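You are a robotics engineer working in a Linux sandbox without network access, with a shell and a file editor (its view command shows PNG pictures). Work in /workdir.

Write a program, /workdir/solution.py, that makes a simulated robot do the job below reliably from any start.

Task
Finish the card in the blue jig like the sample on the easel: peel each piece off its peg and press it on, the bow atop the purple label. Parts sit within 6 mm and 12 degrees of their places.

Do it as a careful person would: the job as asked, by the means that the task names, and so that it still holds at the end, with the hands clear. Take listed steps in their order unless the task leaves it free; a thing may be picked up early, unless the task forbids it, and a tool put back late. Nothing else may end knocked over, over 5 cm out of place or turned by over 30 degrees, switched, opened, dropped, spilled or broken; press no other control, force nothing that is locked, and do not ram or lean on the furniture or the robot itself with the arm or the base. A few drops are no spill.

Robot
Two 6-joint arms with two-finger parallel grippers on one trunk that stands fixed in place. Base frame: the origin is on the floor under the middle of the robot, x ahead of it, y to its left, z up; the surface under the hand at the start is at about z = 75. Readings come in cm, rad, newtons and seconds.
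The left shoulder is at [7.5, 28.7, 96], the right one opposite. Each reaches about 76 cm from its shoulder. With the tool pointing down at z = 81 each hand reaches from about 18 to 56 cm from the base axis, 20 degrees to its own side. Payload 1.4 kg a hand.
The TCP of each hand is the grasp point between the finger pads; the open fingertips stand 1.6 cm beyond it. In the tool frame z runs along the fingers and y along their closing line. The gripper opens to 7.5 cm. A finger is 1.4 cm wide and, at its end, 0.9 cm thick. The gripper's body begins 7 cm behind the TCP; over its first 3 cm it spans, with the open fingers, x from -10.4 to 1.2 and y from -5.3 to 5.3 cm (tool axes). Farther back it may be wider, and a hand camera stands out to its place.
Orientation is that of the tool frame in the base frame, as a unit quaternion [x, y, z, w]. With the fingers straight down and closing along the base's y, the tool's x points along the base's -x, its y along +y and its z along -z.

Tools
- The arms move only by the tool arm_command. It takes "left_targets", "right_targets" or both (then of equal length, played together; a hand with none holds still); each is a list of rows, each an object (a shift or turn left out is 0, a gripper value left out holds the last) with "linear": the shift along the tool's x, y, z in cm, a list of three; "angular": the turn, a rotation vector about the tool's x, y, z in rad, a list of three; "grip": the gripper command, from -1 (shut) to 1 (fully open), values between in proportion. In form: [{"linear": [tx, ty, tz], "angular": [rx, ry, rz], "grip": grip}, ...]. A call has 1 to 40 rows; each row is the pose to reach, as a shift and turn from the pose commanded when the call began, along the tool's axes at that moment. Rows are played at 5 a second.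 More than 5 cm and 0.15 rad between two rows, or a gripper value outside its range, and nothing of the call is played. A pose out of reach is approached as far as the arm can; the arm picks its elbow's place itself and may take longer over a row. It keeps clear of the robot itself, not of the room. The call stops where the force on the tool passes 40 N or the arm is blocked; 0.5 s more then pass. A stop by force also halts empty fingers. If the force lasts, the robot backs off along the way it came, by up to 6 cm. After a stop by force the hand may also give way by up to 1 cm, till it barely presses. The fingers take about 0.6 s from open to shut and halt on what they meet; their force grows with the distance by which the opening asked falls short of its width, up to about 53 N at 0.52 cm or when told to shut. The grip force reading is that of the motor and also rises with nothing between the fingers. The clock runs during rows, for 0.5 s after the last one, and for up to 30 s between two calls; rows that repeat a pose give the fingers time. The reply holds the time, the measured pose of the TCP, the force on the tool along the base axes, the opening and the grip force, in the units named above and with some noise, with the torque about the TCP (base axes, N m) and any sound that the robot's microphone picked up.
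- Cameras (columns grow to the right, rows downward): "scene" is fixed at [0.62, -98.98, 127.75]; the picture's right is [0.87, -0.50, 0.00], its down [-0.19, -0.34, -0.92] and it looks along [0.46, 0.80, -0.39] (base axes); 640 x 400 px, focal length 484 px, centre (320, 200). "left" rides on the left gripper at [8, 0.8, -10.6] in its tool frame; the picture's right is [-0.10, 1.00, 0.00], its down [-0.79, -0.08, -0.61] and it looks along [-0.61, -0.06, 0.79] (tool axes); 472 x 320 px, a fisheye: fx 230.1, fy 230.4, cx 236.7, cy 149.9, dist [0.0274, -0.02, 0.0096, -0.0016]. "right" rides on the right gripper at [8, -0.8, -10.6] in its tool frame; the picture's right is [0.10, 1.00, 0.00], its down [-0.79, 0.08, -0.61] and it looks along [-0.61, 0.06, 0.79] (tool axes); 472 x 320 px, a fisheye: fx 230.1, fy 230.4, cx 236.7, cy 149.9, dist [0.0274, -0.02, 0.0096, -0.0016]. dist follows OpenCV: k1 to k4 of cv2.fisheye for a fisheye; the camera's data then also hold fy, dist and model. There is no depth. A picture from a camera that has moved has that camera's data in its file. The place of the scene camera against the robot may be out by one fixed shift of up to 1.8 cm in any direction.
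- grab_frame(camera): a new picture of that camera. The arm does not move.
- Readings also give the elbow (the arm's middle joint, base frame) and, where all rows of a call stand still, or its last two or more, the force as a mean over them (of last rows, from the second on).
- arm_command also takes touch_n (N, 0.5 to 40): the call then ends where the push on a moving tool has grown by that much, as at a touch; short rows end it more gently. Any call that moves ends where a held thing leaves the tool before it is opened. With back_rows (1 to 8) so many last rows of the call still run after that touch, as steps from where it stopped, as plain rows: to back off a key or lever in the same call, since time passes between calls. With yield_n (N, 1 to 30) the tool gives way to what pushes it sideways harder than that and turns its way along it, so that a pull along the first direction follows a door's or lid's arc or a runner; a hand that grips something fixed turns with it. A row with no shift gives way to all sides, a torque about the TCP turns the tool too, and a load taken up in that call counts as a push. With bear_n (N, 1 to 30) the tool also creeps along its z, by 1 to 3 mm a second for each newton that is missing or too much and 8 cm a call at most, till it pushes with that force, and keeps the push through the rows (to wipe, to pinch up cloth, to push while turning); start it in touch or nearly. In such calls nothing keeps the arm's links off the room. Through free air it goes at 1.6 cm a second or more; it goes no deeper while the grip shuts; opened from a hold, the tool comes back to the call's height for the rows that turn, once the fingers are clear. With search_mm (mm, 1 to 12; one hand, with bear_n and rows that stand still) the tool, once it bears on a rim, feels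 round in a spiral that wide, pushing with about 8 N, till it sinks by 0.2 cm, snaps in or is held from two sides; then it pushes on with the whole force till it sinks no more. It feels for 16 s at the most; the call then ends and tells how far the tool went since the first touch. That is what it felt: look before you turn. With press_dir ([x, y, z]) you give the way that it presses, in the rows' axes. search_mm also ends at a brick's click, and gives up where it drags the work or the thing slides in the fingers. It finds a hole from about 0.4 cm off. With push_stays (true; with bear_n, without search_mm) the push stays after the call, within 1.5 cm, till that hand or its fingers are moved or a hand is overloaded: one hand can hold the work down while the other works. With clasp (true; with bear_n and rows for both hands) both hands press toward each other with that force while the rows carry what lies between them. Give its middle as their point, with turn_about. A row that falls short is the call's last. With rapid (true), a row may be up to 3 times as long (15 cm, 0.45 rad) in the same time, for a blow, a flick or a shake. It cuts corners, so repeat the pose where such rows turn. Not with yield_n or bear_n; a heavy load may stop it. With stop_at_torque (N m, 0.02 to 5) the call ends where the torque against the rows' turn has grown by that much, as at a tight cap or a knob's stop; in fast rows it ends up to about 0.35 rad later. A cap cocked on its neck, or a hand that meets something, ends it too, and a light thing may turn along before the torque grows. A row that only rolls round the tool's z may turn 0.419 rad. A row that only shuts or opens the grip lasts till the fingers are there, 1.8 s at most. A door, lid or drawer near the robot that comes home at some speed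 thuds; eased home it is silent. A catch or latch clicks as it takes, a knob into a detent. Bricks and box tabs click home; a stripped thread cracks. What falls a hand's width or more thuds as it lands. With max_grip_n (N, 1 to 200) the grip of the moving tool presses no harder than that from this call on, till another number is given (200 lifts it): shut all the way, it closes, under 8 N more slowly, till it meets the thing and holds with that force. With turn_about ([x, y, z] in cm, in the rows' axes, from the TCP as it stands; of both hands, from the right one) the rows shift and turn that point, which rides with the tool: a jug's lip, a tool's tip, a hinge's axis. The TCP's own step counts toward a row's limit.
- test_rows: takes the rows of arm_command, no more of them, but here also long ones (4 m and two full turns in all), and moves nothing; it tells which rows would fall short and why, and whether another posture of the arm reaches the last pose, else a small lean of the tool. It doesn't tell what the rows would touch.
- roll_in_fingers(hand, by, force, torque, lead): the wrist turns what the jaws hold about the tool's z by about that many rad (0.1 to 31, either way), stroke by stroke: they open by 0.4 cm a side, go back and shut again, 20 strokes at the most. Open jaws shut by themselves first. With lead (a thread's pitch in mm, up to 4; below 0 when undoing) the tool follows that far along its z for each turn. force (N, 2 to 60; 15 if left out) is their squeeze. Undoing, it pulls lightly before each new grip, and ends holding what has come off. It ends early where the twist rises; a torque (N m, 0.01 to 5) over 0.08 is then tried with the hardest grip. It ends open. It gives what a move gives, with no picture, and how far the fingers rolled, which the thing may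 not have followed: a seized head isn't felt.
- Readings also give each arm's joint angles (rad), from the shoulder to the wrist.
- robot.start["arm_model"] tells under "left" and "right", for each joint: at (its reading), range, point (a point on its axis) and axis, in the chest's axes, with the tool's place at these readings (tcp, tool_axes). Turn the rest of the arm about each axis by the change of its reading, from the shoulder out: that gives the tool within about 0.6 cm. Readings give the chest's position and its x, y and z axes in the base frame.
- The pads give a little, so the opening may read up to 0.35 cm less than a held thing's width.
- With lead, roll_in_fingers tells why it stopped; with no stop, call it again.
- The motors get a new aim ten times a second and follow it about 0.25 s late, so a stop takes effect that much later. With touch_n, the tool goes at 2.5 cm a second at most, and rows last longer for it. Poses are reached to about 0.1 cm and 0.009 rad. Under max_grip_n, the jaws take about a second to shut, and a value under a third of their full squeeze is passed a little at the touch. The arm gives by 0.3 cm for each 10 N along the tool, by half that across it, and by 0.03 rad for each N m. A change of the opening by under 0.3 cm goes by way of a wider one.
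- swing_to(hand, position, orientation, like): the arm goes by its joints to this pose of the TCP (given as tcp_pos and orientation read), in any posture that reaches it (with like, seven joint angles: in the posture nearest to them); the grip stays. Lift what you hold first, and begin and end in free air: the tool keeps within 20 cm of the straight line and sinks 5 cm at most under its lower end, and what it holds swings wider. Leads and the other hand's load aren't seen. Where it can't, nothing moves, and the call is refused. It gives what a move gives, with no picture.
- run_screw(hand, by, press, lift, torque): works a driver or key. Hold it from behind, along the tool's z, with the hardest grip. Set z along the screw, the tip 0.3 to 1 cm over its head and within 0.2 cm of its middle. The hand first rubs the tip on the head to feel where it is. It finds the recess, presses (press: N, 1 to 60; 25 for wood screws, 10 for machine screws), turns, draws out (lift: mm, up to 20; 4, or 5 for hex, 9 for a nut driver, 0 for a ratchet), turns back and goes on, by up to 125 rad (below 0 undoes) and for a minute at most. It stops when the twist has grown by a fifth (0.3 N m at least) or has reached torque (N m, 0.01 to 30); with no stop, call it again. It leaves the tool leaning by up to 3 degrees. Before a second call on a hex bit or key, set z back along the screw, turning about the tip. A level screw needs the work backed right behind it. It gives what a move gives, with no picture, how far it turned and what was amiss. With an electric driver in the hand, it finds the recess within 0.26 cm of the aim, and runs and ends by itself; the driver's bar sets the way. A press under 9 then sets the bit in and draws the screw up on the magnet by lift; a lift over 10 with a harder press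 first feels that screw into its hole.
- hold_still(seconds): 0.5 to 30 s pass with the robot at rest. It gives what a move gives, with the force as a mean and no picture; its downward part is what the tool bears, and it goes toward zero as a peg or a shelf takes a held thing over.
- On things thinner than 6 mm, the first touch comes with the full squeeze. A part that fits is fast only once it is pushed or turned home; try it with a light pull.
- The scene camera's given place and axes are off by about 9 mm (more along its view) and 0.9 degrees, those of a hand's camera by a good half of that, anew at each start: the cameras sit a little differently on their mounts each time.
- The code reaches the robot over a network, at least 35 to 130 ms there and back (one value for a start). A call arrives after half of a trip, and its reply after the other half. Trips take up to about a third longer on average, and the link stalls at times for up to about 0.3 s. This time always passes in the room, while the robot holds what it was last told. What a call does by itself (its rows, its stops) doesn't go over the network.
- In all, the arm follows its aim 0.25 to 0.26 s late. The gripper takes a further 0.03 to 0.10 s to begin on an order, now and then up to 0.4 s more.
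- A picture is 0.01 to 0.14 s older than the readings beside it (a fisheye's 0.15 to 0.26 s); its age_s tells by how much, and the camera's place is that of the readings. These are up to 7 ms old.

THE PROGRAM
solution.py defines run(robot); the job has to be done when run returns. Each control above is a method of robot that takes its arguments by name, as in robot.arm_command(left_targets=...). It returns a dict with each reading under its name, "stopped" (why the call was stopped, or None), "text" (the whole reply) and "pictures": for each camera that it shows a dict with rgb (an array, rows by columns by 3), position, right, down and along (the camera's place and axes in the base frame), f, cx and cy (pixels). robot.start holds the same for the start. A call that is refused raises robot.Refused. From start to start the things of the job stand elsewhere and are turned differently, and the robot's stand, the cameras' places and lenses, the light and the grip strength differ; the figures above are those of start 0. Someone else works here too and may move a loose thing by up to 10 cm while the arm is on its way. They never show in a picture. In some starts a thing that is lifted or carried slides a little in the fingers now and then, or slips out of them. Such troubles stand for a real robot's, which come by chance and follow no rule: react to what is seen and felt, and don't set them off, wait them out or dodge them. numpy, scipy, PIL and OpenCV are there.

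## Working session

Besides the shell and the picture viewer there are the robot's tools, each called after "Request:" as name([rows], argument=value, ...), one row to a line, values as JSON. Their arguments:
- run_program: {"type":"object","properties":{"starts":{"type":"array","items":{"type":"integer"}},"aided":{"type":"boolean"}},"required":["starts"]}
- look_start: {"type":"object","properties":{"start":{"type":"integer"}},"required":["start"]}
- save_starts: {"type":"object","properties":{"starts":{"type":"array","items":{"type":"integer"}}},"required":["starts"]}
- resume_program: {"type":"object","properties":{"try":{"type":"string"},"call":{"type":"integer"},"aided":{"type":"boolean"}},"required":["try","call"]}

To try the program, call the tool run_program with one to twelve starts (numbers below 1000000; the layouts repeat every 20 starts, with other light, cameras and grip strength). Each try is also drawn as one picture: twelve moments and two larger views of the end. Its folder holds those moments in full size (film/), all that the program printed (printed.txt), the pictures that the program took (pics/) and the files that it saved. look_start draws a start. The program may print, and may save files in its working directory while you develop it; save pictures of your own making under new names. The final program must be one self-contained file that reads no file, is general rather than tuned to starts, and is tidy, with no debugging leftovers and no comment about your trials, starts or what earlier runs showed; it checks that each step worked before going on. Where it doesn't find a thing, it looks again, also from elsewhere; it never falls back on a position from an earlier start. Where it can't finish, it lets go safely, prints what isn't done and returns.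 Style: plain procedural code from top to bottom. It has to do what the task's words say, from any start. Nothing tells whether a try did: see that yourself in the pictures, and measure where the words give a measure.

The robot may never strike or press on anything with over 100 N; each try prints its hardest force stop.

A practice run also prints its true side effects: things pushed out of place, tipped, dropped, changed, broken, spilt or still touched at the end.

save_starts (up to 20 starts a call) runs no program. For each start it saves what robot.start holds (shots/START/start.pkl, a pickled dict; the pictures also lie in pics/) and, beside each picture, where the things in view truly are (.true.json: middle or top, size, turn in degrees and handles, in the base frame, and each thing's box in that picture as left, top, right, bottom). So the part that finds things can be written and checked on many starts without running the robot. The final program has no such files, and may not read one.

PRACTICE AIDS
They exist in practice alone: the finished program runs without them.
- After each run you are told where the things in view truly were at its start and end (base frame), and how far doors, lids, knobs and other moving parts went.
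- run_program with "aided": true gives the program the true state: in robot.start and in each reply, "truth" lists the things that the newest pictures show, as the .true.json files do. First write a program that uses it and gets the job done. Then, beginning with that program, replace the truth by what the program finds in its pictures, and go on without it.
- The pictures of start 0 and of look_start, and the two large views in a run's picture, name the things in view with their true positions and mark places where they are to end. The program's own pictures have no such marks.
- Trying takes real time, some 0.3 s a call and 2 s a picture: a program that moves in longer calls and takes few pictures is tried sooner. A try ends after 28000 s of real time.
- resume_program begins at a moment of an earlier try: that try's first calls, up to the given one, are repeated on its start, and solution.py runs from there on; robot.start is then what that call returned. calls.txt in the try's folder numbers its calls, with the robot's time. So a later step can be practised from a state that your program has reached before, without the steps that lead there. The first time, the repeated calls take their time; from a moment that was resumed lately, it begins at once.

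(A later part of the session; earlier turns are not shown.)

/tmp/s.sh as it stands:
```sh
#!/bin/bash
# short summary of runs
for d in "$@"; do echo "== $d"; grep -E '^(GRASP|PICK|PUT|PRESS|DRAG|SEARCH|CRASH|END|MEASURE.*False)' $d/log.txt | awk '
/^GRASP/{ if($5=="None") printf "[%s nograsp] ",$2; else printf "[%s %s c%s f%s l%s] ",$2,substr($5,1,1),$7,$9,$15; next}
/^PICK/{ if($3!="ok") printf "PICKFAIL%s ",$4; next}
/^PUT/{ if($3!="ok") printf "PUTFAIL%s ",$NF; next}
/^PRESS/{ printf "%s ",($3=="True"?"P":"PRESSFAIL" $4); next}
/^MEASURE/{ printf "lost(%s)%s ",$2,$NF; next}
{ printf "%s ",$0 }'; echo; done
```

```bash
cd /workdir; cat src/60_find.py src/logbot.py; cat off.py lay.py /tmp/v.py
```

```text
# ---------------------------------------------------------------- finding the pieces

LOOSE, LEVEL = (0.3, 0.3, 0.3, 1.0, 1.0, 1.0), (1e-4, 1e-4, 0.3, 0.6, 0.6, 1e-3)


def upright(views, piece, T):
    """The pose turned so that the piece's lettering reads right."""
    if piece["name"] not in LETTERING:
        return T
    poses = T @ flat(0, 0, 0, np.radians(np.arange(0, 360, 2 if piece["name"] in ROUND else 180)))
    return poses[sum(lettering_match(view, piece, poses) for view in views).argmax()]


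def bedded(w, views, piece, T):
    """The pose, laid flat if the piece lies on level ground."""
    rim = along_rim(piece["outline"], 0.3)
    around = height_at(obstacles(w, piece), carry(T, rim * np.linspace(0, 1.15, 9)[:, None, None]))
    under = around[:7]
    level, borne = under.max() + piece["face"], np.mean(under > under.max() - 0.05)
    height, tilt = T[2, 3] - level, np.arccos(min(T[2, 2], 1))
    alone = np.ptp(around) < 0.05 and abs(height) < 0.8
    doubt = 0.45 if piece["name"] == "bow" else 0.35 if borne > 0.9 else 0.12
    if alone or (borne > 0.5 and -0.3 < height < 0.16 and tilt < doubt):
        return fit_piece(w, views, piece, flat(T[0, 3], T[1, 3], level, heading(T)), LEVEL)[0]
    return T


def recognise(w, views, piece, areas):
    """The pose of a piece from all the views that show it within the areas (middle, reach), and those views."""
    spots = [(*spot(w, view, piece, *area), view) for view in views for area in areas]
    fits = [fit_piece(w, [view], piece, T, LOOSE[:5] + (0.3,))
            for score, T, view in sorted(spots, key=lambda found: -found[0])[:3] if score > 0.3]
    for T, shown, match in sorted(fits, key=lambda fit: -fit[2][0]):
        if shown[0] > 0.5 and match[0] > 0.8:
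            T, shown, match = fit_piece(w, views, piece, T, LOOSE)
            good = [v for v, s, m in zip(views, shown, match) if s > 0.5 and m > 0.8]
            if good and len(good) < len(views):
                T = fit_piece(w, good, piece, T, LOOSE)[0]
            if good:
                return upright(good, piece, bedded(w, good, piece, T)), good
    return None, []


def find_missing(w, views):
    """Look through the views for the pieces whose places are not known."""
    areas = [((20, 6, 0.7), (32, 19)), ((22, 0, PEG_TOP + 0.4), (9, 6))]
    for piece in w["pieces"].values():
        if piece["pose"] is None:
            piece["pose"] = recognise(w, views, piece, areas)[0]
    redraw(w)
    return all(piece["pose"] is not None for piece in w["pieces"].values())


def search(w):
    """Look where the missing pieces were last seen, and then all over, until every piece is found."""
    views = []
    for x, y in [p["last"] for p in w["pieces"].values() if p["pose"] is None and p["last"]] + SURVEY:
        view = look_at(w, np.array([x, y, 0.0]), 24, w["searched"].setdefault((x, y), []))
        if view:
            w["searched"][x, y].append({"camera": view["camera"]})
            views.append(view)
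            if find_missing(w, views[-2:]):
                return True
    return False


def lose(piece):
    piece.update(last=tuple(piece["pose"][:2, 3].round()), pose=None, pressed=False)


def keep_track(w, views, but):
    """Forget the places of pieces that the views show to be gone, and look for them in the same views."""
    for piece in w["pieces"].values():
        if piece is not but and piece["pose"] is not None and not piece["pressed"]:
            T, shown, match = fit_piece(w, views, piece, piece["pose"], LOOSE)
            if (match[shown > 0.5] > 0.8).sum() > 1:
                piece["pose"] = bedded(w, views, piece, T)
            elif (shown > 0.8).any() and not (match > 0.7).any():
                lose(piece)
    find_missing(w, views)


def measure(w, piece):
    """Measure a piece from two sides. False if it is not where it was thought to be."""
    point, views, found = piece["pose"][:3, 3], [], None
    for _ in range(4):
        view = look_at(w, point, 17.5, views)
        if view is None:
            break
        views.append(view)
        found, good = recognise(w, views[-3:], piece, [(point, (3, 3))])
        if len(good) > 1 or (not good and len(views) > 1):
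            break
        point = point if found is None else found[:3, 3]
    if views:
        lose(piece)
        piece["pose"] = found
        keep_track(w, views[-2:], piece)
    return found is not None

import pickle, sys, time, functools, traceback
NAMES={'moon':'moon sticker','label':'round label sticker','pumpkin':'pumpkin sticker','bat':'bat sticker','banner':'banner sticker','bow':'ribbon bow','easel':'sample easel'}
np.set_printoptions(precision=2,suppress=True,linewidth=220)
def say(*a):
    with open('log.txt','a') as f: print(*a,file=f)
def show(T):
    if T is None: return 'None'
    return '(%.2f %.2f %.2f y%.0f t%.0f)'%(*T[:3,3],np.degrees(heading(T)),np.degrees(np.arccos(min(1,abs(T[2,2])))))
class LogBot:
    def __init__(s,robot):
        s.r=robot; s.truth={}; s.n=0; s.upd(robot.start); s.w=None
    def upd(s,r):
        for t in r.get('truth') or []: s.truth[t['name']]=t
    def true(s,n):
        t=s.truth.get(NAMES[n]); c=s.truth.get('bare black card')
        if not t or not c: return ''
        p=np.array(t['centre'])-c['centre']
        return 'true(%.1f %.1f %.1f y%.0f t%.0f)'%(-p[1],p[0],t['centre'][2]-75,(t['yaw']+270)%360-180,t['tilt'])
    def __getattr__(s,k): return getattr(s.r,k)
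    def grab_frame(s,**k):
        r=s.r.grab_frame(**k); s.n+=1; s.upd(r); return r
    def hold_still(s,**k):
        r=s.r.hold_still(**k); s.n+=1; return r
    def arm_command(s,**k):
        r=s.r.arm_command(**k); s.n+=1; s.upd(r); h='left' if 'left_targets' in k else 'right'; rows=k[h+'_targets']
        extra=[l for l in r['text'].split('\n') if l and not l.startswith(('left_','right_','t:','chest','left joints','right joints','truth'))]
        q=np.array(r[h+'_joint angles']); T=true_tips(s.w,h,q)[0] if s.w else np.eye(4)
        say('    #%d'%s.n,h[0],'n%d'%len(rows),np.array(rows[-1].get('linear',[])),*['%s=%s'%(a[:5],b) for a,b in k.items() if 'targets' not in a and 'dir' not in a],'->',show(T),'F',np.round(r.get(h+'_mean force',r[h+'_contact_force'])).astype(int),'gap',r[h+'_finger_gap'],r[h+'_gripper_force'],(r['stopped'] or '')[:40],str(extra)[:200] if extra else '')
        return r
def wrap(name,before=None,after=None):
    f=globals()[name]
    def g(*a,**k):
        if before: before(*a,**k)
        r=f(*a,**k)
        if after: after(r,*a,**k)
        return r
    globals()[name]=g
VIEWS=[]
def _view(v,w,*a):
    v['n']=w['robot'].n
    say('   look #%d'%v['n'],v['hand'][0],'agree %d/%d'%(v['agree'],v['enough']),show(v['tips']),'rest',w['fit'][v['hand']]['rest']*[57,57,57,1,1,1])
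    VIEWS.append({k:(x.astype(np.uint8) if k=='free' else x) for k,x in v.items() if k not in('image','maps')})
_new=new_world
def new_world(robot):
    global WORLD
    bot=LogBot(robot); WORLD=w=_new(bot); bot.w=w; return w
wrap('look',None,_view)
wrap('find_station',None,lambda r,w:say('STATION',show(w['station']),r and [v['agree'] for v in r]))
wrap('find_easel',None,lambda r,w:say('EASEL',show(w['easel']),w['robot'].true('easel')))
wrap('search',lambda w:say('SEARCH',[n for n,p in w['pieces'].items() if p['pose'] is None]),lambda r,w:[say('  found',n,show(p['pose']),w['robot'].true(n)) for n,p in w['pieces'].items() if not p['pressed']])
wrap('measure',None,lambda r,w,p:say('MEASURE',p['name'],'try',p['tries'],r,show(p['pose']),w['robot'].true(p['name']),'miss %.2f %.0f'%misplacement(p) if r else '','#%d'%w['robot'].n))
wrap('choose_grasp',None,lambda g,w,p,ready:say('GRASP',p['name'],'ready',ready,g and '%s cost %.1f final %d fall %.2f w %.1f/%.1f lean %d %s'%(g['hand'],g['cost'],g['final'],g['fall'],g['width'],g['opening'],np.degrees(np.arcsin(-g['pose'][2,0])),show(g['pose']))))
wrap('hover_over',None,lambda r,w,h,p,g:say('  hover',show(r),show(p['pose']),w['robot'].true(p['name'])))
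wrap('touch_down',None,lambda r,*a:say('  touch %.2f'%r))
wrap('in_hand',None,lambda r,w,h,p,held:say('  held',show(held),'->',show(r),'gap',gap(w,h),'at',show(None if r is None else tips(w,h)@r),w['robot'].true(p['name'])))
wrap('pick',None,lambda r,w,p,g:say('PICK',p['name'],'ok' if r is not None else 'FAILED','#%d'%w['robot'].n))
wrap('put_down',lambda w,h,p,held,way:say('  put to',show(way['place']),'fall %.2f'%way['fall']),lambda r,w,h,p,*a:say('PUT',p['name'],'ok' if r else 'FAILED',show(p['pose']),'#%d'%w['robot'].n))
wrap('press',None,lambda r,w,p:say('PRESS',p['name'],r,'#%d'%w['robot'].n))
wrap('travel',None,lambda r,w,h,g:r or say('  TRAVEL FAILED',h,show(g)))
wrap('check_card',None,lambda r,w:[say('CHECK',n,p['pressed'],show(p['pose']),w['robot'].true(n)) for n,p in w['pieces'].items()])
_fit=fit_piece
def fit_piece(w,views,piece,prior,spread,*a):
    r=_fit(w,views,piece,prior,spread,*a)
    if spread[0]<0.1 and len(views)==1: say('   fit',piece['name'],show(r[0]),r[1],r[2])
    return r
_run=run
def run(robot):
    t0=time.time()
    try: _run(robot)
    except BaseException: say('CRASH',traceback.format_exc()); raise
    finally:
        w=WORLD; say('END calls',w['robot'].n,'t',w['reading']['t'],'real %.0f'%(time.time()-t0))
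        pickle.dump(dict(views=VIEWS,**{k:w[k] for k in ('station','mount','fit','easel')},start={k:v for k,v in robot.start.items() if k!='pictures'}),open('views.pkl','wb'))
wrap('draw_out',None,lambda r,w,p:say('DRAG',p['name'],'#%d'%w['robot'].n))
import sys,time,pickle,glob; sys.path.insert(0,'/workdir')
import dev
exec(''.join(open(f).read() for f in sorted(glob.glob('/workdir/src/[0-9]*.py'))))
np.set_printoptions(precision=2,suppress=True,linewidth=200)
NAMES={'moon':'moon sticker','label':'round label sticker','pumpkin':'pumpkin sticker','bat':'bat sticker','banner':'banner sticker','bow':'ribbon bow'}
def load(f):
    D=pickle.load(open(f,'rb'))
    w=dict(D,easel=None,edges=station_edges(),load={},pieces={n:new_piece(n) for n in PIECES},at_work=set(),reading=D['start'])
    for v in D['views']:
        v['image']=v['rgb'].astype(np.float32); v['free']=v['free'].astype(np.float32)
        if 'gain' not in v: v['gain']=picture_gain(v,v['camera'])
    w['true']={}
    for n,k in NAMES.items():
        t=D['truth'][k]; p=carry(inv(D['W']),np.array([t['centre']]))[0]
        w['true'][n]=(p,np.radians(t['yaw']+90),t['tilt'])
    return w
FILES=sorted(glob.glob('/workdir/runs/01[456]_*/data2.pkl'))[1:]
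exec(open('/workdir/off.py').read())
import json
MODEL=pickle.load(open('/workdir/runs/020_start0/easel.pkl','rb'))['start']['arm_model']
def layout(s):
    st=pickle.load(open(f'/workdir/shots/{s}/start.pkl','rb'))
    st.update(arm_model=MODEL); T={}
    for f in glob.glob(f'/workdir/shots/{s}/pics/*.true.json'):
        for t in json.load(open(f))['things']: T[t['name']]=t
    c=T['bare black card']['centre']; W=flat(c[0],c[1],75,-np.pi/2)
    w=dict(start=st,reading=st,station=raised(W,-SAG),fit={h:blank_fit() for h in HANDS},load={},pieces={n:new_piece(n) for n in PIECES},at_work=set(),truth=T,W=W)
    def P(k): 
        t=T[k]; p=carry(inv(W),np.array([t['centre']]))[0]; return p,np.radians(t['yaw']+90),np.radians(t['tilt'])
    p,y,_=P('sample easel'); w['easel']=flat(p[0]-0.1,p[1],0,y)
    w['true']={n:P(k) for n,k in NAMES.items() if k in T}
    draw_maps(w); return w
import pickle,sys,cv2,numpy as np
out=[]
for a in sys.argv[1:]:
    r,ns=a.split(':'); D=pickle.load(open(f'/workdir/runs/{r}/views.pkl','rb'))
    for n in ns.split(','):
        v=min(D['views'],key=lambda v:abs(v['n']-int(n))); im=v['rgb'][...,::-1].copy(); cv2.putText(im,str(v['n']),(5,20),0,0.6,(0,0,255),2); out.append(im)
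while len(out)%3: out.append(0*out[0])
cv2.imwrite('/tmp/v.png',np.vstack([np.hstack(out[i:i+3]) for i in range(0,len(out),3)]))
```

View /workdir/start0/pics/000_scene.png

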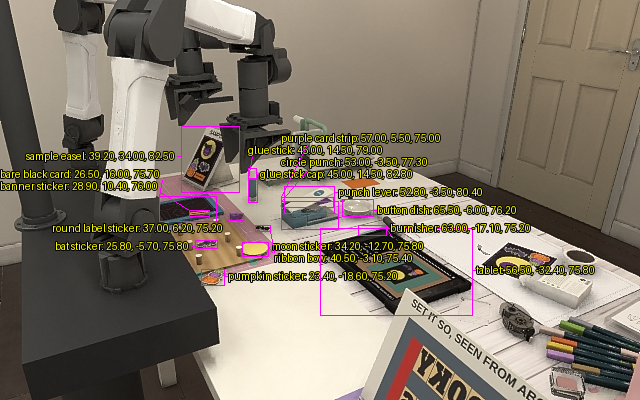

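```bash
cd /workdir; /tmp/s.sh runs/033_*; grep -nE '^(MEASURE|CHECK|PICK|PUT|GRASP)|hover|held' runs/033_start19/log.txt | awk -F: '$1>600' | cut -c1-200 | tail -70
```

```text
== runs/033_start17
SEARCH ['bat', 'banner', 'pumpkin', 'moon', 'label', 'bow'] [bat r c2.1 f1 l0] P SEARCH ['banner'] [banner r c1.1 f1 l0] P [pumpkin r c10.2 f0 l9] [pumpkin r c7.5 f0 l0] [pumpkin l c4.0 f1 l0] PICKFAIL#225 lost(pumpkin)#231 [pumpkin r c7.5 f0 l0] [pumpkin r c7.4 f0 l0] [pumpkin r c7.4 f0 l0] [pumpkin r c7.4 f0 l0] [pumpkin r c7.4 f0 l0] [pumpkin r c7.4 f0 l0] [pumpkin r c7.4 f0 l0] [pumpkin r c7.4 f0 l0] [moon r c1.5 f1 l0] P lost(bow)#565 [label l c6.5 f1 l-12] P [bow nograsp] [bow nograsp] DRAG bow #635 [bow nograsp] [bow nograsp] DRAG bow #647 [bow nograsp] [bow nograsp] DRAG bow #659 [bow nograsp] [bow nograsp] DRAG bow #671 [bow nograsp] [bow nograsp] DRAG bow #683 [bow nograsp] END calls 714 t 1250.3 real 1086 
== runs/033_start19
SEARCH ['bat', 'banner', 'pumpkin', 'moon', 'label', 'bow'] [moon l c0.5 f1 l0] P [bat l c10.9 f0 l-7] [bat l c0.7 f1 l0] P [banner r c7.3 f0 l9] [banner r c3.7 f1 l0] [banner l c1.2 f1 l0] PICKFAIL#267 [banner l c0.7 f1 l0] PICKFAIL#282 [banner r c1.3 f1 l0] [banner r c2.1 f1 l0] PICKFAIL#343 P [pumpkin r c4.1 f1 l0] P [label r c13.6 f0 l-11] [label l c0.6 f1 l0] P [bow l c1.2 f1 l-9] [bow l c0.2 f1 l0] PICKFAIL#572 [bow l c5.9 f1 l0] [bow l c1.8 f1 l9] [bow l c0.2 f1 l0] P [bow l c4.3 f0 l0] [label l c0.5 f1 l0] P lost(bow)#791 [bow l c4.0 f1 l-7] P P P P END calls 887 t 1582.5 real 1221 
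684:MEASURE bow try 3 True (0.11 3.45 1.56 y1 t11) true(0.1 3.4 2.0 y1 t0) miss 0.68 11 #578
685:GRASP bow ready True left cost 5.9 final 1 fall 0.00 w 2.4/3.7 lean 0 (0.06 3.47 1.75 y166 t3)
694:  hover (0.15 3.41 1.73 y165 t2) (0.20 3.39 1.54 y-0 t11) true(0.1 3.4 2.0 y1 t0)
704:  held (-0.12 0.04 0.05 y166 t10) -> (-0.01 -0.03 0.03 y180 t10) gap 1.2 at (0.08 3.41 3.71 y-14 t11) true(-0.0 3.4 4.1 y-16 t8)
705:PICK bow ok #594
710:  held (-0.01 -0.03 0.03 y180 t10) -> (0.01 -0.13 0.03 y-176 t11) gap 1.2 at (0.60 3.64 3.99 y-4 t1) true(0.5 3.7 4.4 y-2 t11)
714:  held (0.01 -0.13 0.03 y-176 t11) -> (0.04 -0.04 0.02 y-179 t10) gap 1.2 at (0.57 3.85 2.96 y2 t0) true(0.5 3.8 3.3 y2 t11)
719:PUT bow ok (0.64 3.96 1.84 y-0 t0) #603
726:MEASURE bow try 4 True (0.56 3.92 1.56 y-0 t8) true(0.5 3.9 2.0 y0 t0) miss 0.33 8 #611
727:GRASP bow ready True left cost 1.8 final 1 fall 0.00 w 3.4/4.7 lean 9 (0.52 4.33 1.69 y-91 t12)
736:  hover (0.44 4.65 1.69 y-88 t13) (0.50 4.24 1.55 y4 t8) true(0.5 3.9 2.0 y0 t0)
746:  held (0.57 0.17 -0.02 y-90 t12) -> (0.40 0.08 0.01 y-95 t11) gap 3.32 at (0.41 4.48 3.66 y9 t8) true(0.6 4.0 4.2 y1 t1)
747:PICK bow ok #627
752:  held (0.40 0.08 0.01 y-95 t11) -> (0.31 0.10 0.03 y-90 t10) gap 3.32 at (0.48 3.81 3.82 y-5 t1) true(0.5 3.2 4.4 y-8 t7)
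756:  held (0.31 0.10 0.03 y-90 t10) -> (0.25 0.32 0.04 y-88 t10) gap 3.32 at (0.39 4.05 3.06 y-2 t0) true(0.7 3.4 3.6 y-3 t7)
762:PUT bow ok (0.48 3.77 1.85 y0 t0) #637
770:MEASURE bow try 5 True (0.78 3.07 1.88 y-1 t0) true(0.8 3.1 2.0 y-1 t0) miss 0.79 1 #645
771:GRASP bow ready True left cost 0.2 final 1 fall 0.00 w 3.4/4.7 lean 0 (0.78 3.27 1.72 y-91 t0)
781:  hover (0.78 3.34 1.72 y-91 t0) (0.78 3.14 1.88 y-1 t0) true(0.8 3.1 2.0 y-1 t0)
788:  held (0.15 -0.03 -0.42 y-90 t0) -> (0.46 -0.01 -0.42 y-93 t1) gap 3.49 at (0.81 3.05 3.89 y2 t1) true(0.8 2.9 4.1 y3 t0)
789:PICK bow ok #659
794:  held (0.46 -0.01 -0.42 y-93 t1) -> (0.47 0.02 -0.42 y-93 t1) gap 3.49 at (0.53 3.71 4.12 y-1 t1) true(0.6 3.6 4.3 y0 t1)
798:  held (0.47 0.02 -0.42 y-93 t1) -> (0.47 -0.02 -0.42 y-95 t2) gap 3.49 at (0.54 3.95 3.19 y2 t1) true(0.6 3.8 3.4 y1 t1)
805:PUT bow ok (0.50 3.80 1.89 y-0 t0) #670
813:MEASURE bow try 6 True (0.43 3.72 1.88 y-1 t0) true(0.5 3.7 2.0 y-1 t0) miss 0.17 1 #678
830:CHECK bat True (2.04 -1.74 1.20 y-0 t0) true(2.0 -1.8 1.0 y0 t0)
831:CHECK banner True (2.01 -4.76 1.20 y0 t0) true(2.0 -4.8 1.0 y0 t0)
832:CHECK pumpkin True (-2.70 -3.26 1.20 y2 t0) true(-2.7 -3.3 1.0 y2 t0)
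833:CHECK moon True (0.01 3.30 1.20 y-0 t0) true(-0.0 3.3 1.0 y-96 t0)
834:CHECK label False (0.39 3.64 1.60 y8 t0) true(0.4 3.7 1.4 y7 t0)
835:CHECK bow False (0.45 3.73 1.88 y-1 t0) true(0.5 3.7 2.0 y-1 t0)
841:MEASURE bow try 7 True (0.39 3.70 1.88 y-1 t0) true(0.5 3.7 2.0 y-1 t0) miss 0.21 1 #701
842:GRASP bow ready False left cost 4.3 final 0 fall 0.00 w 3.4/4.7 lean 0 (0.40 3.90 1.72 y-91 t0)
851:  hover (0.43 3.96 1.72 y-91 t0) (0.43 3.76 1.88 y-1 t0) true(0.5 3.7 2.0 y-1 t0)
861:  held (0.18 0.07 -0.23 y-90 t0) -> (0.07 0.04 -0.23 y-87 t1) gap 3.33 at (0.40 3.77 3.89 y-3 t1) true(0.4 3.6 4.1 y-3 t0)
862:PICK bow ok #717
867:  held (0.07 0.04 -0.23 y-87 t1) -> (0.14 0.04 -0.23 y-88 t2) gap 3.33 at (17.81 1.91 2.87 y-60 t0) true(17.7 1.9 3.1 y-60 t1)
871:  held (0.14 0.04 -0.23 y-88 t2) -> (0.15 0.04 -0.23 y-87 t2) gap 3.33 at (17.95 2.02 1.92 y-60 t1) true(17.9 2.0 2.1 y-60 t1)
877:PUT bow ok (18.04 1.96 0.89 y-60 t0) #727
885:MEASURE label try 4 True (0.46 3.61 1.60 y8 t0) true(0.5 3.6 1.4 y9 t0) miss 0.71 8 #735
886:GRASP label ready True left cost 0.5 final 1 fall 0.00 w 3.6/4.9 lean 0 (0.46 3.61 1.24 y-127 t0)
896:  hover (0.44 3.58 1.24 y-127 t0) (0.44 3.58 1.60 y8 t0) true(0.5 3.6 1.4 y9 t0)
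908:  held (0.01 0.10 -0.41 y-135 t0) -> (-0.01 0.01 -0.41 y-141 t1) gap 3.5 at (0.61 3.46 3.65 y13 t1) true(0.6 3.5 3.5 y13 t0)
909:PICK label ok #754
914:  held (-0.01 0.01 -0.41 y-141 t1) -> (-0.02 0.02 -0.41 y-141 t1) gap 3.5 at (0.47 2.89 3.63 y1 t1) true(0.5 2.9 3.5 y0 t0)
918:  held (-0.02 0.02 -0.41 y-141 t1) -> (-0.02 0.00 -0.41 y-141 t2) gap 3.5 at (0.58 2.90 2.79 y-0 t0) true(0.6 2.9 2.6 y0 t2)
923:PUT label ok (0.60 3.01 1.56 y-0 t0) #763
931:MEASURE label try 5 True (0.61 2.92 1.60 y0 t0) true(0.6 2.9 1.4 y0 t0) miss 0.05 0 #771
952:MEASURE bow try 8 False (19.63 -5.22 0.88 y-43 t0) true(19.6 -5.2 1.0 y-43 t0)  #791
959:MEASURE bow try 9 True (19.64 -5.16 0.88 y-42 t0) true(19.6 -5.2 1.0 y-43 t0) miss 21.11 42 #798
960:GRASP bow ready True left cost 4.0 final 1 fall 0.00 w 3.5/4.8 lean -7 (19.77 -4.96 0.74 y-142 t8)
969:  hover (19.80 -4.93 0.74 y-143 t8) (19.67 -5.12 0.88 y-43 t0) true(19.6 -5.2 1.0 y-43 t0)
976:  held (0.21 -0.04 -0.16 y-100 t8) -> (0.25 -0.07 -0.16 y-99 t9) gap 3.44 at (19.82 -5.06 2.97 y-44 t1) true(19.8 -5.1 3.1 y-43 t0)
977:PICK bow ok #811
982:  held (0.25 -0.07 -0.16 y-99 t9) -> (0.20 -0.01 -0.17 y-102 t9) gap 3.44 at (0.44 3.97 4.03 y3 t1) true(0.5 3.8 4.2 y1 t0)
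986:  held (0.20 -0.01 -0.17 y-102 t9) -> (0.26 -0.02 -0.15 y-101 t9) gap 3.44 at (0.56 3.89 2.94 y-1 t0) true(0.6 3.8 3.1 y-1 t1)
991:PUT bow ok (0.60 3.80 1.92 y-0 t0) #820
999:MEASURE bow try 10 True (0.65 3.73 1.88 y-1 t0) true(0.7 3.7 2.0 y-1 t0) miss 0.14 1 #828
1017:CHECK bat True (2.03 -1.80 1.20 y-0 t0) true(2.0 -1.9 1.0 y0 t0)
1018:CHECK banner True (2.00 -4.82 1.20 y-0 t0) true(2.0 -4.8 1.0 y0 t0)
1019:CHECK pumpkin True (-2.71 -3.31 1.20 y2 t0) true(-2.7 -3.3 1.0 y2 t0)
1020:CHECK moon True (0.01 3.22 1.20 y-0 t0) true(-0.0 3.2 1.0 y-95 t0)
1021:CHECK label True (0.53 2.88 1.60 y0 t0) true(0.6 2.9 1.4 y0 t0)
1022:CHECK bow True (0.65 3.74 1.88 y-1 t0) true(0.7 3.7 2.0 y-1 t0)
1064:CHECK bat True (2.04 -1.80 1.20 y-0 t0) true(2.0 -1.9 1.0 y0 t0)
1065:CHECK banner True (2.03 -4.81 1.20 y0 t0) true(2.0 -4.8 1.0 y0 t0)
1066:CHECK pumpkin True (-2.70 -3.30 1.20 y2 t0) true(-2.7 -3.3 1.0 y2 t0)
1067:CHECK moon True (0.02 3.22 1.20 y-0 t0) true(-0.0 3.2 1.0 y-95 t0)
1068:CHECK label True (0.54 2.89 1.60 y0 t0) true(0.6 2.9 1.4 y0 t0)
1069:CHECK bow True (0.66 3.75 1.88 y-1 t0) true(0.7 3.7 2.0 y-1 t0)
```

```bash
cd /workdir; sed -n 615,684p runs/033_start19/log.txt | cut -c1-190
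```

```text
MEASURE bow try 1 True (7.18 8.74 0.72 y21 t23) true(7.5 8.7 1.0 y28 t31) miss 8.32 31 #522
GRASP bow ready True left cost 1.2 final 1 fall 0.00 w 2.0/3.3 lean -9 (6.86 8.63 0.84 y-160 t10)
    #523 l n17 [2.87 0.02 1.42] -> (6.98 8.54 4.09 y-160 t10) F [-5  5  1] gap 7.5 0.1  
    #524 l n2 [] max_g=200 -> (7.03 8.58 4.12 y-160 t10) F [-2  2  0] gap 3.25 0.0  
   look #526 l agree 268/122 (7.13 8.57 4.06 y-160 t10) rest [-0.03  0.02  0.07 -0.01 -0.1  -0.05]
   fit bow (7.23 8.74 0.69 y24 t23) [1.] [0.8]
    #527 l n4 [-0.18 -0.02  1.75] -> (6.75 8.44 2.36 y-157 t11) F [-2  3  1] gap 3.25 0.0  
   look #529 l agree 238/110 (6.75 8.51 2.39 y-157 t11) rest [-0.05 -0.02  0.07  0.06 -0.09 -0.02]
   fit bow (7.29 8.75 0.67 y24 t23) [1.] [0.8]
    #530 l n3 [-0.41 -0.05  0.74] -> (6.99 8.64 1.54 y-157 t11) F [-1  1  1] gap 3.25 0.1  
  hover (6.98 8.63 0.79 y-157 t11) (7.29 8.75 0.67 y24 t23) true(7.5 8.7 1.0 y28 t31)
    #531 l n6 [-0.16 -0.08  0.84] -> (6.97 8.76 0.73 y-157 t11) F [-2  2  3] gap 3.25 0.1  
    #532 l n3 [-0.   -0.13  0.19] -> (7.06 8.61 0.72 y-157 t10) F [ 3 -3  7] gap 3.26 0.1  
  touch -0.06
    #533 l n2 [ 0.04  0.02 -0.2 ] -> (7.00 8.66 0.72 y-157 t10) F [ 2 -2  3] gap 3.26 0.1  
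    #534 l n2 [ 0.02  0.01 -0.09] -> (6.94 8.73 0.78 y-157 t10) F [ 3 -3  3] gap 3.26 0.1  
    #535 l n2 [ 0.02  0.01 -0.08] -> (6.94 8.73 0.78 y-157 t10) F [ 2 -4  2] gap 3.26 0.1  
    #536 l n2 [] max_g=7.5 -> (6.95 8.60 0.78 y-156 t10) F [ 1 -2  2] gap 1.75 6.6  
    #537 l n7 [ 0.43  0.18 -2.15] -> (6.93 8.54 2.77 y-157 t10) F [ 0  0 -2] gap 1.75 6.5  
   look #539 l agree 255/118 (6.90 8.56 2.74 y-157 t10) rest [-0.01 -0.05  0.1   0.08 -0.05 -0.05]
   fit bow (7.42 8.85 2.54 y27 t23) [0.74] [0.86]
  held (-0.39 0.00 0.05 y-180 t13) -> (-0.62 0.05 0.10 y177 t13) gap 1.73 at (7.42 8.85 2.54 y27 t23) true(7.4 8.8 3.1 y26 t38)
PICK bow ok #539
  put to (0.56 3.83 1.88 y0 t0) fall 0.00
    #540 l n12 [ 8.74 -1.36  0.8 ] -> (-0.02 3.84 3.96 y177 t12) F [ 2 -3 -2] gap 1.73 6.6  
   look #542 l agree 299/145 (0.18 3.83 4.09 y177 t12) rest [ 0.03 -0.11 -0.26 -0.01 -0.19  0.12]
   fit bow (0.92 3.88 4.12 y-1 t0) [0.7] [0.73]
  held (-0.62 0.05 0.10 y177 t13) -> (-0.73 0.08 0.12 y178 t12) gap 1.73 at (0.92 3.88 4.12 y-1 t0) true(0.5 3.9 4.6 y-1 t40)
    #543 l n4 [ 0.58 -0.08  1.16] -> (-0.19 3.80 2.96 y178 t13) F [ 0 -1  2] gap 1.73 6.1  
   look #545 l agree 286/140 (-0.24 3.76 2.94 y178 t13) rest [ 0.09 -0.06 -0.24 -0.04 -0.14  0.09]
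   fit bow (0.56 3.80 2.98 y-2 t1) [0.69] [0.8]
  held (-0.73 0.08 0.12 y178 t12) -> (-0.78 0.07 0.13 y-180 t12) gap 1.73 at (0.56 3.80 2.98 y-2 t1) true(0.1 3.9 3.4 y-1 t40)
    #546 l n3 [ 0.07 -0.01  0.51] -> (-0.24 3.70 2.44 y-180 t12) F [1 0 1] gap 1.73 6.5  
    #547 l n4 [0.08 0.06 0.56] -> (-0.14 3.74 1.89 y-180 t12) F [0 1 3] gap 1.73 6.1  
  touch -0.08
    #548 l n2 [-0.01 -0.   -0.08] -> (-0.15 3.82 1.93 y-180 t12) F [-2  2  2] gap 1.73 6.0  
    #549 l n2 [] max_g=200 -> (-0.15 3.83 1.91 y-180 t12) F [-2  2  1] gap 2.55 0.1  
PUT bow ok (0.64 3.90 1.93 y0 t0) #549
    #550 l n7 [-0.55 -0.03 -3.16] -> (-0.24 3.77 4.91 y-180 t12) F [ 0  0 -2] gap 2.55 0.1  
    #551 l n2 [] max_g=200 -> (-0.26 3.79 4.98 y-179 t12) F [ 1 -1 -1] gap 7.5 0.0  
    #552 l n11 [-6.96 -0.24  1.04] -> (5.96 3.57 4.82 y180 t20) F [-2  4  1] gap 7.5 0.1  
   look #554 l agree 248/110 (5.88 3.68 4.68 y-180 t20) rest [ 0.12 -0.    0.29  0.1   0.07 -0.14]
   fit bow (0.09 3.64 1.88 y1 t0) [1.] [0.96]
    #555 l n10 [ 4.02 -0.37 -0.52] -> (3.00 3.44 6.92 y-180 t9) F [ 2 -3  0] gap 7.5 0.2  
   look #557 l agree 378/180 (3.08 3.34 6.98 y-180 t9) rest [ 0.11 -0.03 -0.23 -0.08 -0.07  0.05]
MEASURE bow try 2 True (0.06 3.65 1.88 y0 t0) true(-0.0 3.6 2.0 y1 t0) miss 0.53 0 #557
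GRASP bow ready True left cost 0.2 final 1 fall 0.00 w 2.0/3.3 lean 0 (0.06 3.64 1.72 y-180 t0)
    #558 l n5 [3.02 0.35 1.56] -> (0.23 3.75 5.17 y-180 t1) F [-3  2  0] gap 7.5 0.1  
    #559 l n2 [] max_g=200 -> (0.09 3.66 5.10 y-180 t0) F [-1  0 -1] gap 3.36 0.1  
   look #561 l agree 277/132 (0.14 3.74 5.12 y-180 t0) rest [ 0.07 -0.02 -0.14 -0.05 -0.06  0.03]
   fit bow (0.00 3.64 1.88 y-1 t0) [1.] [0.93]
    #562 l n5 [ 0.09 -0.1   1.9 ] -> (0.01 3.66 3.13 y180 t0) F [ 0 -1  1] gap 3.36 0.1  
   look #564 l agree 246/118 (-0.03 3.66 3.12 y180 t0) rest [ 0.09  0.02 -0.11 -0.01 -0.05  0.01]
   fit bow (0.02 3.65 1.88 y-1 t0) [1.] [0.93]
    #565 l n3 [-0.07 -0.01  0.6 ] -> (-0.02 3.51 2.46 y178 t0) F [1 0 2] gap 3.36 0.1  
    #566 l n2 [-0.04  0.12  0.04] -> (0.17 3.70 2.41 y178 t0) F [-1  2  0] gap 3.36 0.1  
    #567 l n2 [ 0.15 -0.05 -0.01] -> (0.09 3.66 2.40 y178 t0) F [ 2 -1  0] gap 3.36 0.1  
  hover (0.02 3.64 1.72 y179 t0) (0.02 3.65 1.88 y-1 t0) true(-0.0 3.6 2.0 y1 t0)
    #568 l n5 [ 0.04 -0.02  0.78] -> (-0.03 3.57 1.72 y179 t0) F [ 2 -1 -1] gap 3.36 0.1  
  touch 0.00
    #569 l n2 [] max_g=7.5 -> (-0.00 3.59 1.72 y179 t0) F [0 0 0] gap 0.8 5.8  
    #570 l n2 [] max_g=200 -> (0.02 3.77 1.76 y178 t1) F [1 0 0] gap 1.6 0.1  
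    #571 l n7 [ 0.1   0.04 -3.2 ] -> (-0.28 3.50 4.72 y179 t1) F [ 0 -1 -2] gap 1.6 0.2  
    #572 l n2 [] max_g=200 -> (-0.09 3.71 4.87 y179 t0) F [-1  1  0] gap 7.45 0.1  
PICK bow FAILED #572
    #573 l n9 [-5.88 -0.2  -0.23] -> (5.16 3.17 4.79 y180 t19) F [-2  4  1] gap 7.45 0.1  
   look #575 l agree 249/112 (5.17 3.30 4.63 y-180 t20) rest [ 0.05  0.    0.13  0.1  -0.02 -0.15]
    #576 l n11 [ 4.32 -0.21 -0.4 ] -> (2.29 3.23 7.05 y-180 t19) F [ 2 -2 -1] gap 7.45 0.1  
   look #578 l agree 385/190 (2.36 3.18 7.14 y-180 t19) rest [ 0.14 -0.13 -0.14 -0.04 -0.07  0.08]
MEASURE bow try 3 True (0.11 3.45 1.56 y1 t11) true(0.1 3.4 2.0 y1 t0) miss 0.68 11 #578
```

```bash
cd /workdir; python /tmp/v.py 033_start19:548,555,559,565,578,611,616,645,650
```

```text
(no output)
```

View /tmp/v.png

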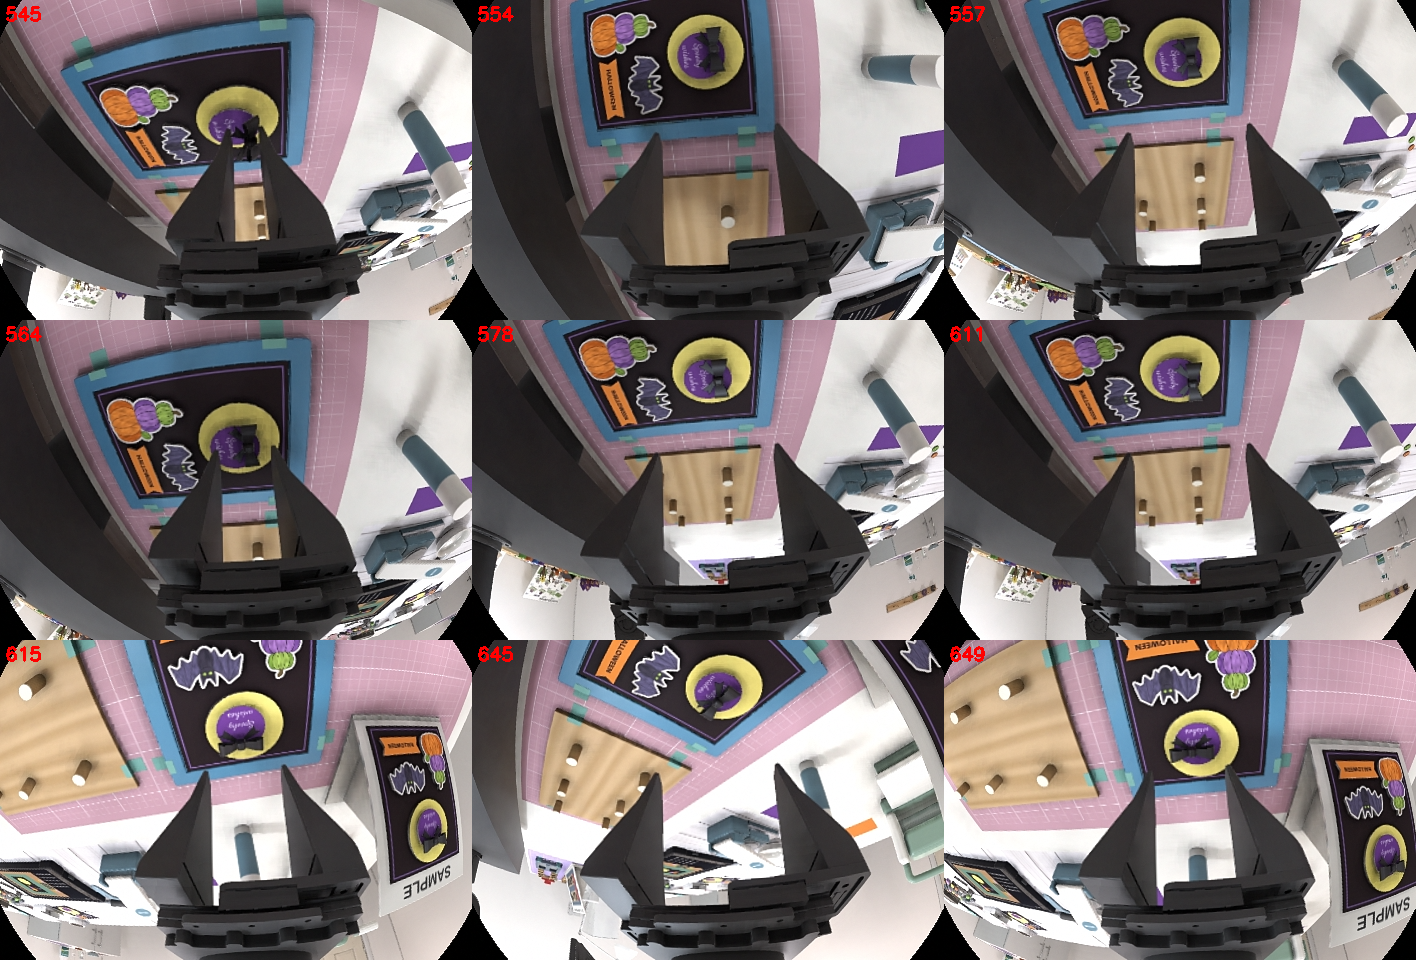

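```bash
cd /workdir; grep -nE '^(MEASURE|CHECK|PICK|PUT|GRASP|STATION|EASEL)|hover|held|put to|found' runs/033_start17/log.txt | cut -c1-170 | sed -n '1,8p;28,75p'
```

```text
5:STATION (26.43 11.16 74.60 y-90 t0) [532, 462, 454, 497, 477, 425]
11:EASEL (-14.75 -1.75 0.00 y3 t0) true(-14.8 -1.6 7.5 y4 t0)
22:  found bat (14.35 11.47 0.40 y130 t0) true(14.4 11.5 0.2 y130 t0)
23:  found banner (7.52 -3.78 0.69 y-176 t46) true(35.4 9.5 0.2 y-3 t0)
24:  found pumpkin (8.48 -2.28 0.68 y-31 t16) true(8.5 -2.2 0.6 y-31 t14)
25:  found moon (22.94 12.30 0.40 y-0 t0) true(23.0 12.3 0.2 y113 t0)
26:  found label (27.72 -9.33 0.46 y-31 t13) true(27.8 -9.1 0.6 y-32 t12)
27:  found bow (25.74 -9.56 0.67 y100 t12) true(16.8 -10.4 0.4 y-139 t0)
126:PICK banner ok #106
127:  put to (2.04 -4.84 1.20 y0 t0) fall 0.03
131:  held (0.00 0.05 -0.38 y-90 t1) -> (-0.08 0.04 -0.38 y-90 t1) gap 4.94 at (2.32 -4.83 2.66 y-0 t1) true(2.4 -5.0 2.5 y0 t1)
135:  held (-0.08 0.04 -0.38 y-90 t1) -> (-0.08 0.04 -0.38 y-90 t1) gap 4.94 at (2.02 -4.72 2.26 y-0 t0) true(2.1 -4.9 2.2 y1 t1)
140:PUT banner ok (2.06 -4.88 1.27 y0 t0) #115
148:MEASURE banner try 2 True (2.17 -4.93 1.20 y0 t0) true(2.2 -4.9 1.0 y1 t0) miss 0.16 0 #123
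167:MEASURE pumpkin try 1 True (8.52 -2.21 0.82 y-31 t15) true(8.5 -2.2 0.6 y-31 t14) miss 11.23 33 #142
168:GRASP pumpkin ready True right cost 10.2 final 0 fall 0.07 w 5.7/7.0 lean 9 (8.19 -2.19 0.52 y-16 t11)
177:  hover (8.21 -2.17 0.51 y-16 t11) (8.54 -2.19 0.81 y-31 t15) true(8.5 -2.2 0.6 y-31 t14)
187:  held (0.23 -0.04 -0.35 y14 t4) -> (0.13 -0.08 -0.36 y13 t4) gap 5.68 at (8.58 -1.99 2.81 y-29 t15) true(8.5 -2.0 2.6 y-30 t14)
188:PICK pumpkin ok #158
189:  put to (18.00 0.00 1.00 y-30 t0) fall 0.08
193:  held (0.13 -0.08 -0.36 y13 t4) -> (0.14 -0.08 -0.36 y12 t4) gap 5.68 at (17.79 -0.15 3.40 y-30 t1) true(17.8 -0.2 3.2 y-31 t1)
197:  held (0.14 -0.08 -0.36 y12 t4) -> (0.14 -0.08 -0.36 y12 t5) gap 5.68 at (17.95 0.09 2.10 y-30 t1) true(18.0 0.1 1.9 y-31 t1)
202:PUT pumpkin ok (18.00 0.32 1.06 y-30 t1) #167
210:MEASURE pumpkin try 2 True (18.12 0.19 1.00 y-30 t0) true(18.2 0.2 0.8 y-31 t0) miss 21.05 30 #175
211:GRASP pumpkin ready True right cost 7.5 final 0 fall 0.00 w 5.8/7.1 lean 0 (18.13 0.20 0.64 y-30 t0)
221:  hover (18.15 0.21 0.64 y-30 t0) (18.15 0.19 1.00 y-30 t0) true(18.2 0.2 0.8 y-31 t0)
231:  held (-0.19 0.07 -0.33 y-0 t0) -> (-0.20 0.01 -0.34 y-0 t1) gap 5.84 at (18.18 0.22 3.02 y-30 t0) true(18.2 0.2 2.9 y-31 t0)
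232:PICK pumpkin ok #192
233:  put to (18.00 0.00 1.00 y-30 t0) fall 0.01
237:  held (-0.20 0.01 -0.34 y-0 t1) -> (-0.21 0.01 -0.34 y-1 t1) gap 5.84 at (18.06 0.09 3.13 y-30 t1) true(18.1 0.1 3.0 y-31 t0)
241:  held (-0.21 0.01 -0.34 y-1 t1) -> (-0.20 0.01 -0.35 y-1 t1) gap 5.84 at (17.91 -0.09 2.06 y-30 t0) true(18.0 -0.1 1.9 y-30 t1)
246:PUT pumpkin ok (17.96 0.12 1.05 y-30 t1) #201
254:MEASURE pumpkin try 3 True (17.94 -0.01 1.00 y-31 t0) true(18.0 0.0 0.8 y-31 t0) miss 20.84 31 #209
255:GRASP pumpkin ready True left cost 4.0 final 1 fall 0.00 w 5.7/6.4 lean 0 (17.92 -0.05 0.64 y163 t0)
265:  hover (17.93 -0.05 0.64 y163 t0) (17.94 -0.01 1.00 y-31 t0) true(18.0 0.0 0.8 y-31 t0)
274:PICK pumpkin FAILED #225
279:MEASURE pumpkin try 4 False (21.28 -0.92 2.52 y-86 t11) true(21.6 -0.6 0.8 y-87 t0)  #231
285:MEASURE pumpkin try 5 True (21.57 -0.54 1.00 y-87 t0) true(21.6 -0.6 0.8 y-87 t0) miss 24.38 87 #238
286:GRASP pumpkin ready True right cost 7.5 final 0 fall 0.00 w 5.8/7.1 lean 0 (21.59 -0.54 0.64 y-87 t0)
300:  hover (21.62 -0.55 0.64 y-87 t0) (21.60 -0.55 1.00 y-87 t0) true(21.6 -0.6 0.8 y-87 t0)
309:  held (0.05 -0.05 -0.39 y-0 t0) -> (0.10 0.00 -0.39 y-0 t0) gap 5.84 at (21.70 -0.65 2.98 y-87 t0) true(21.7 -0.7 2.8 y-87 t0)
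310:PICK pumpkin ok #258
311:  put to (18.00 0.00 1.00 y-30 t0) fall 0.05
315:  held (0.10 0.00 -0.39 y-0 t0) -> (0.09 0.01 -0.40 y-1 t1) gap 5.84 at (18.03 0.19 3.22 y-30 t0) true(18.0 0.2 3.0 y-31 t1)
319:  held (0.09 0.01 -0.40 y-1 t1) -> (0.09 0.00 -0.40 y-1 t1) gap 5.84 at (18.08 -0.01 2.12 y-30 t0) true(18.1 0.0 1.9 y-30 t1)
325:PUT pumpkin ok (17.96 0.05 1.12 y-30 t0) #268
333:MEASURE pumpkin try 6 True (17.87 0.01 1.00 y-30 t0) true(17.9 0.0 0.8 y-30 t0) miss 20.77 30 #276
334:GRASP pumpkin ready True right cost 7.4 final 0 fall 0.00 w 5.8/7.1 lean 0 (17.88 0.03 0.64 y-30 t0)
343:  hover (17.89 0.04 0.64 y-30 t0) (17.88 0.03 1.00 y-30 t0) true(17.9 0.0 0.8 y-30 t0)
353:  held (0.06 0.00 -0.42 y-0 t0) -> (0.04 0.00 -0.42 y-1 t1) gap 5.84 at (18.01 0.09 3.03 y-30 t0) true(18.0 0.1 2.8 y-31 t0)
354:PICK pumpkin ok #292
355:  put to (18.00 0.00 1.00 y-30 t0) fall 0.10
359:  held (0.04 0.00 -0.42 y-1 t1) -> (0.05 0.00 -0.43 y-1 t1) gap 5.84 at (18.04 0.03 3.20 y-30 t0) true(18.0 0.0 3.0 y-31 t0)
363:  held (0.05 0.00 -0.43 y-1 t1) -> (0.04 0.00 -0.43 y-1 t1) gap 5.84 at (17.97 -0.01 2.23 y-30 t0) true(18.0 0.0 2.0 y-30 t1)
368:PUT pumpkin ok (18.10 0.26 1.07 y-30 t1) #301
376:MEASURE pumpkin try 7 True (17.99 0.06 1.00 y-31 t0) true(18.0 0.1 0.8 y-31 t0) miss 20.90 31 #309
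```

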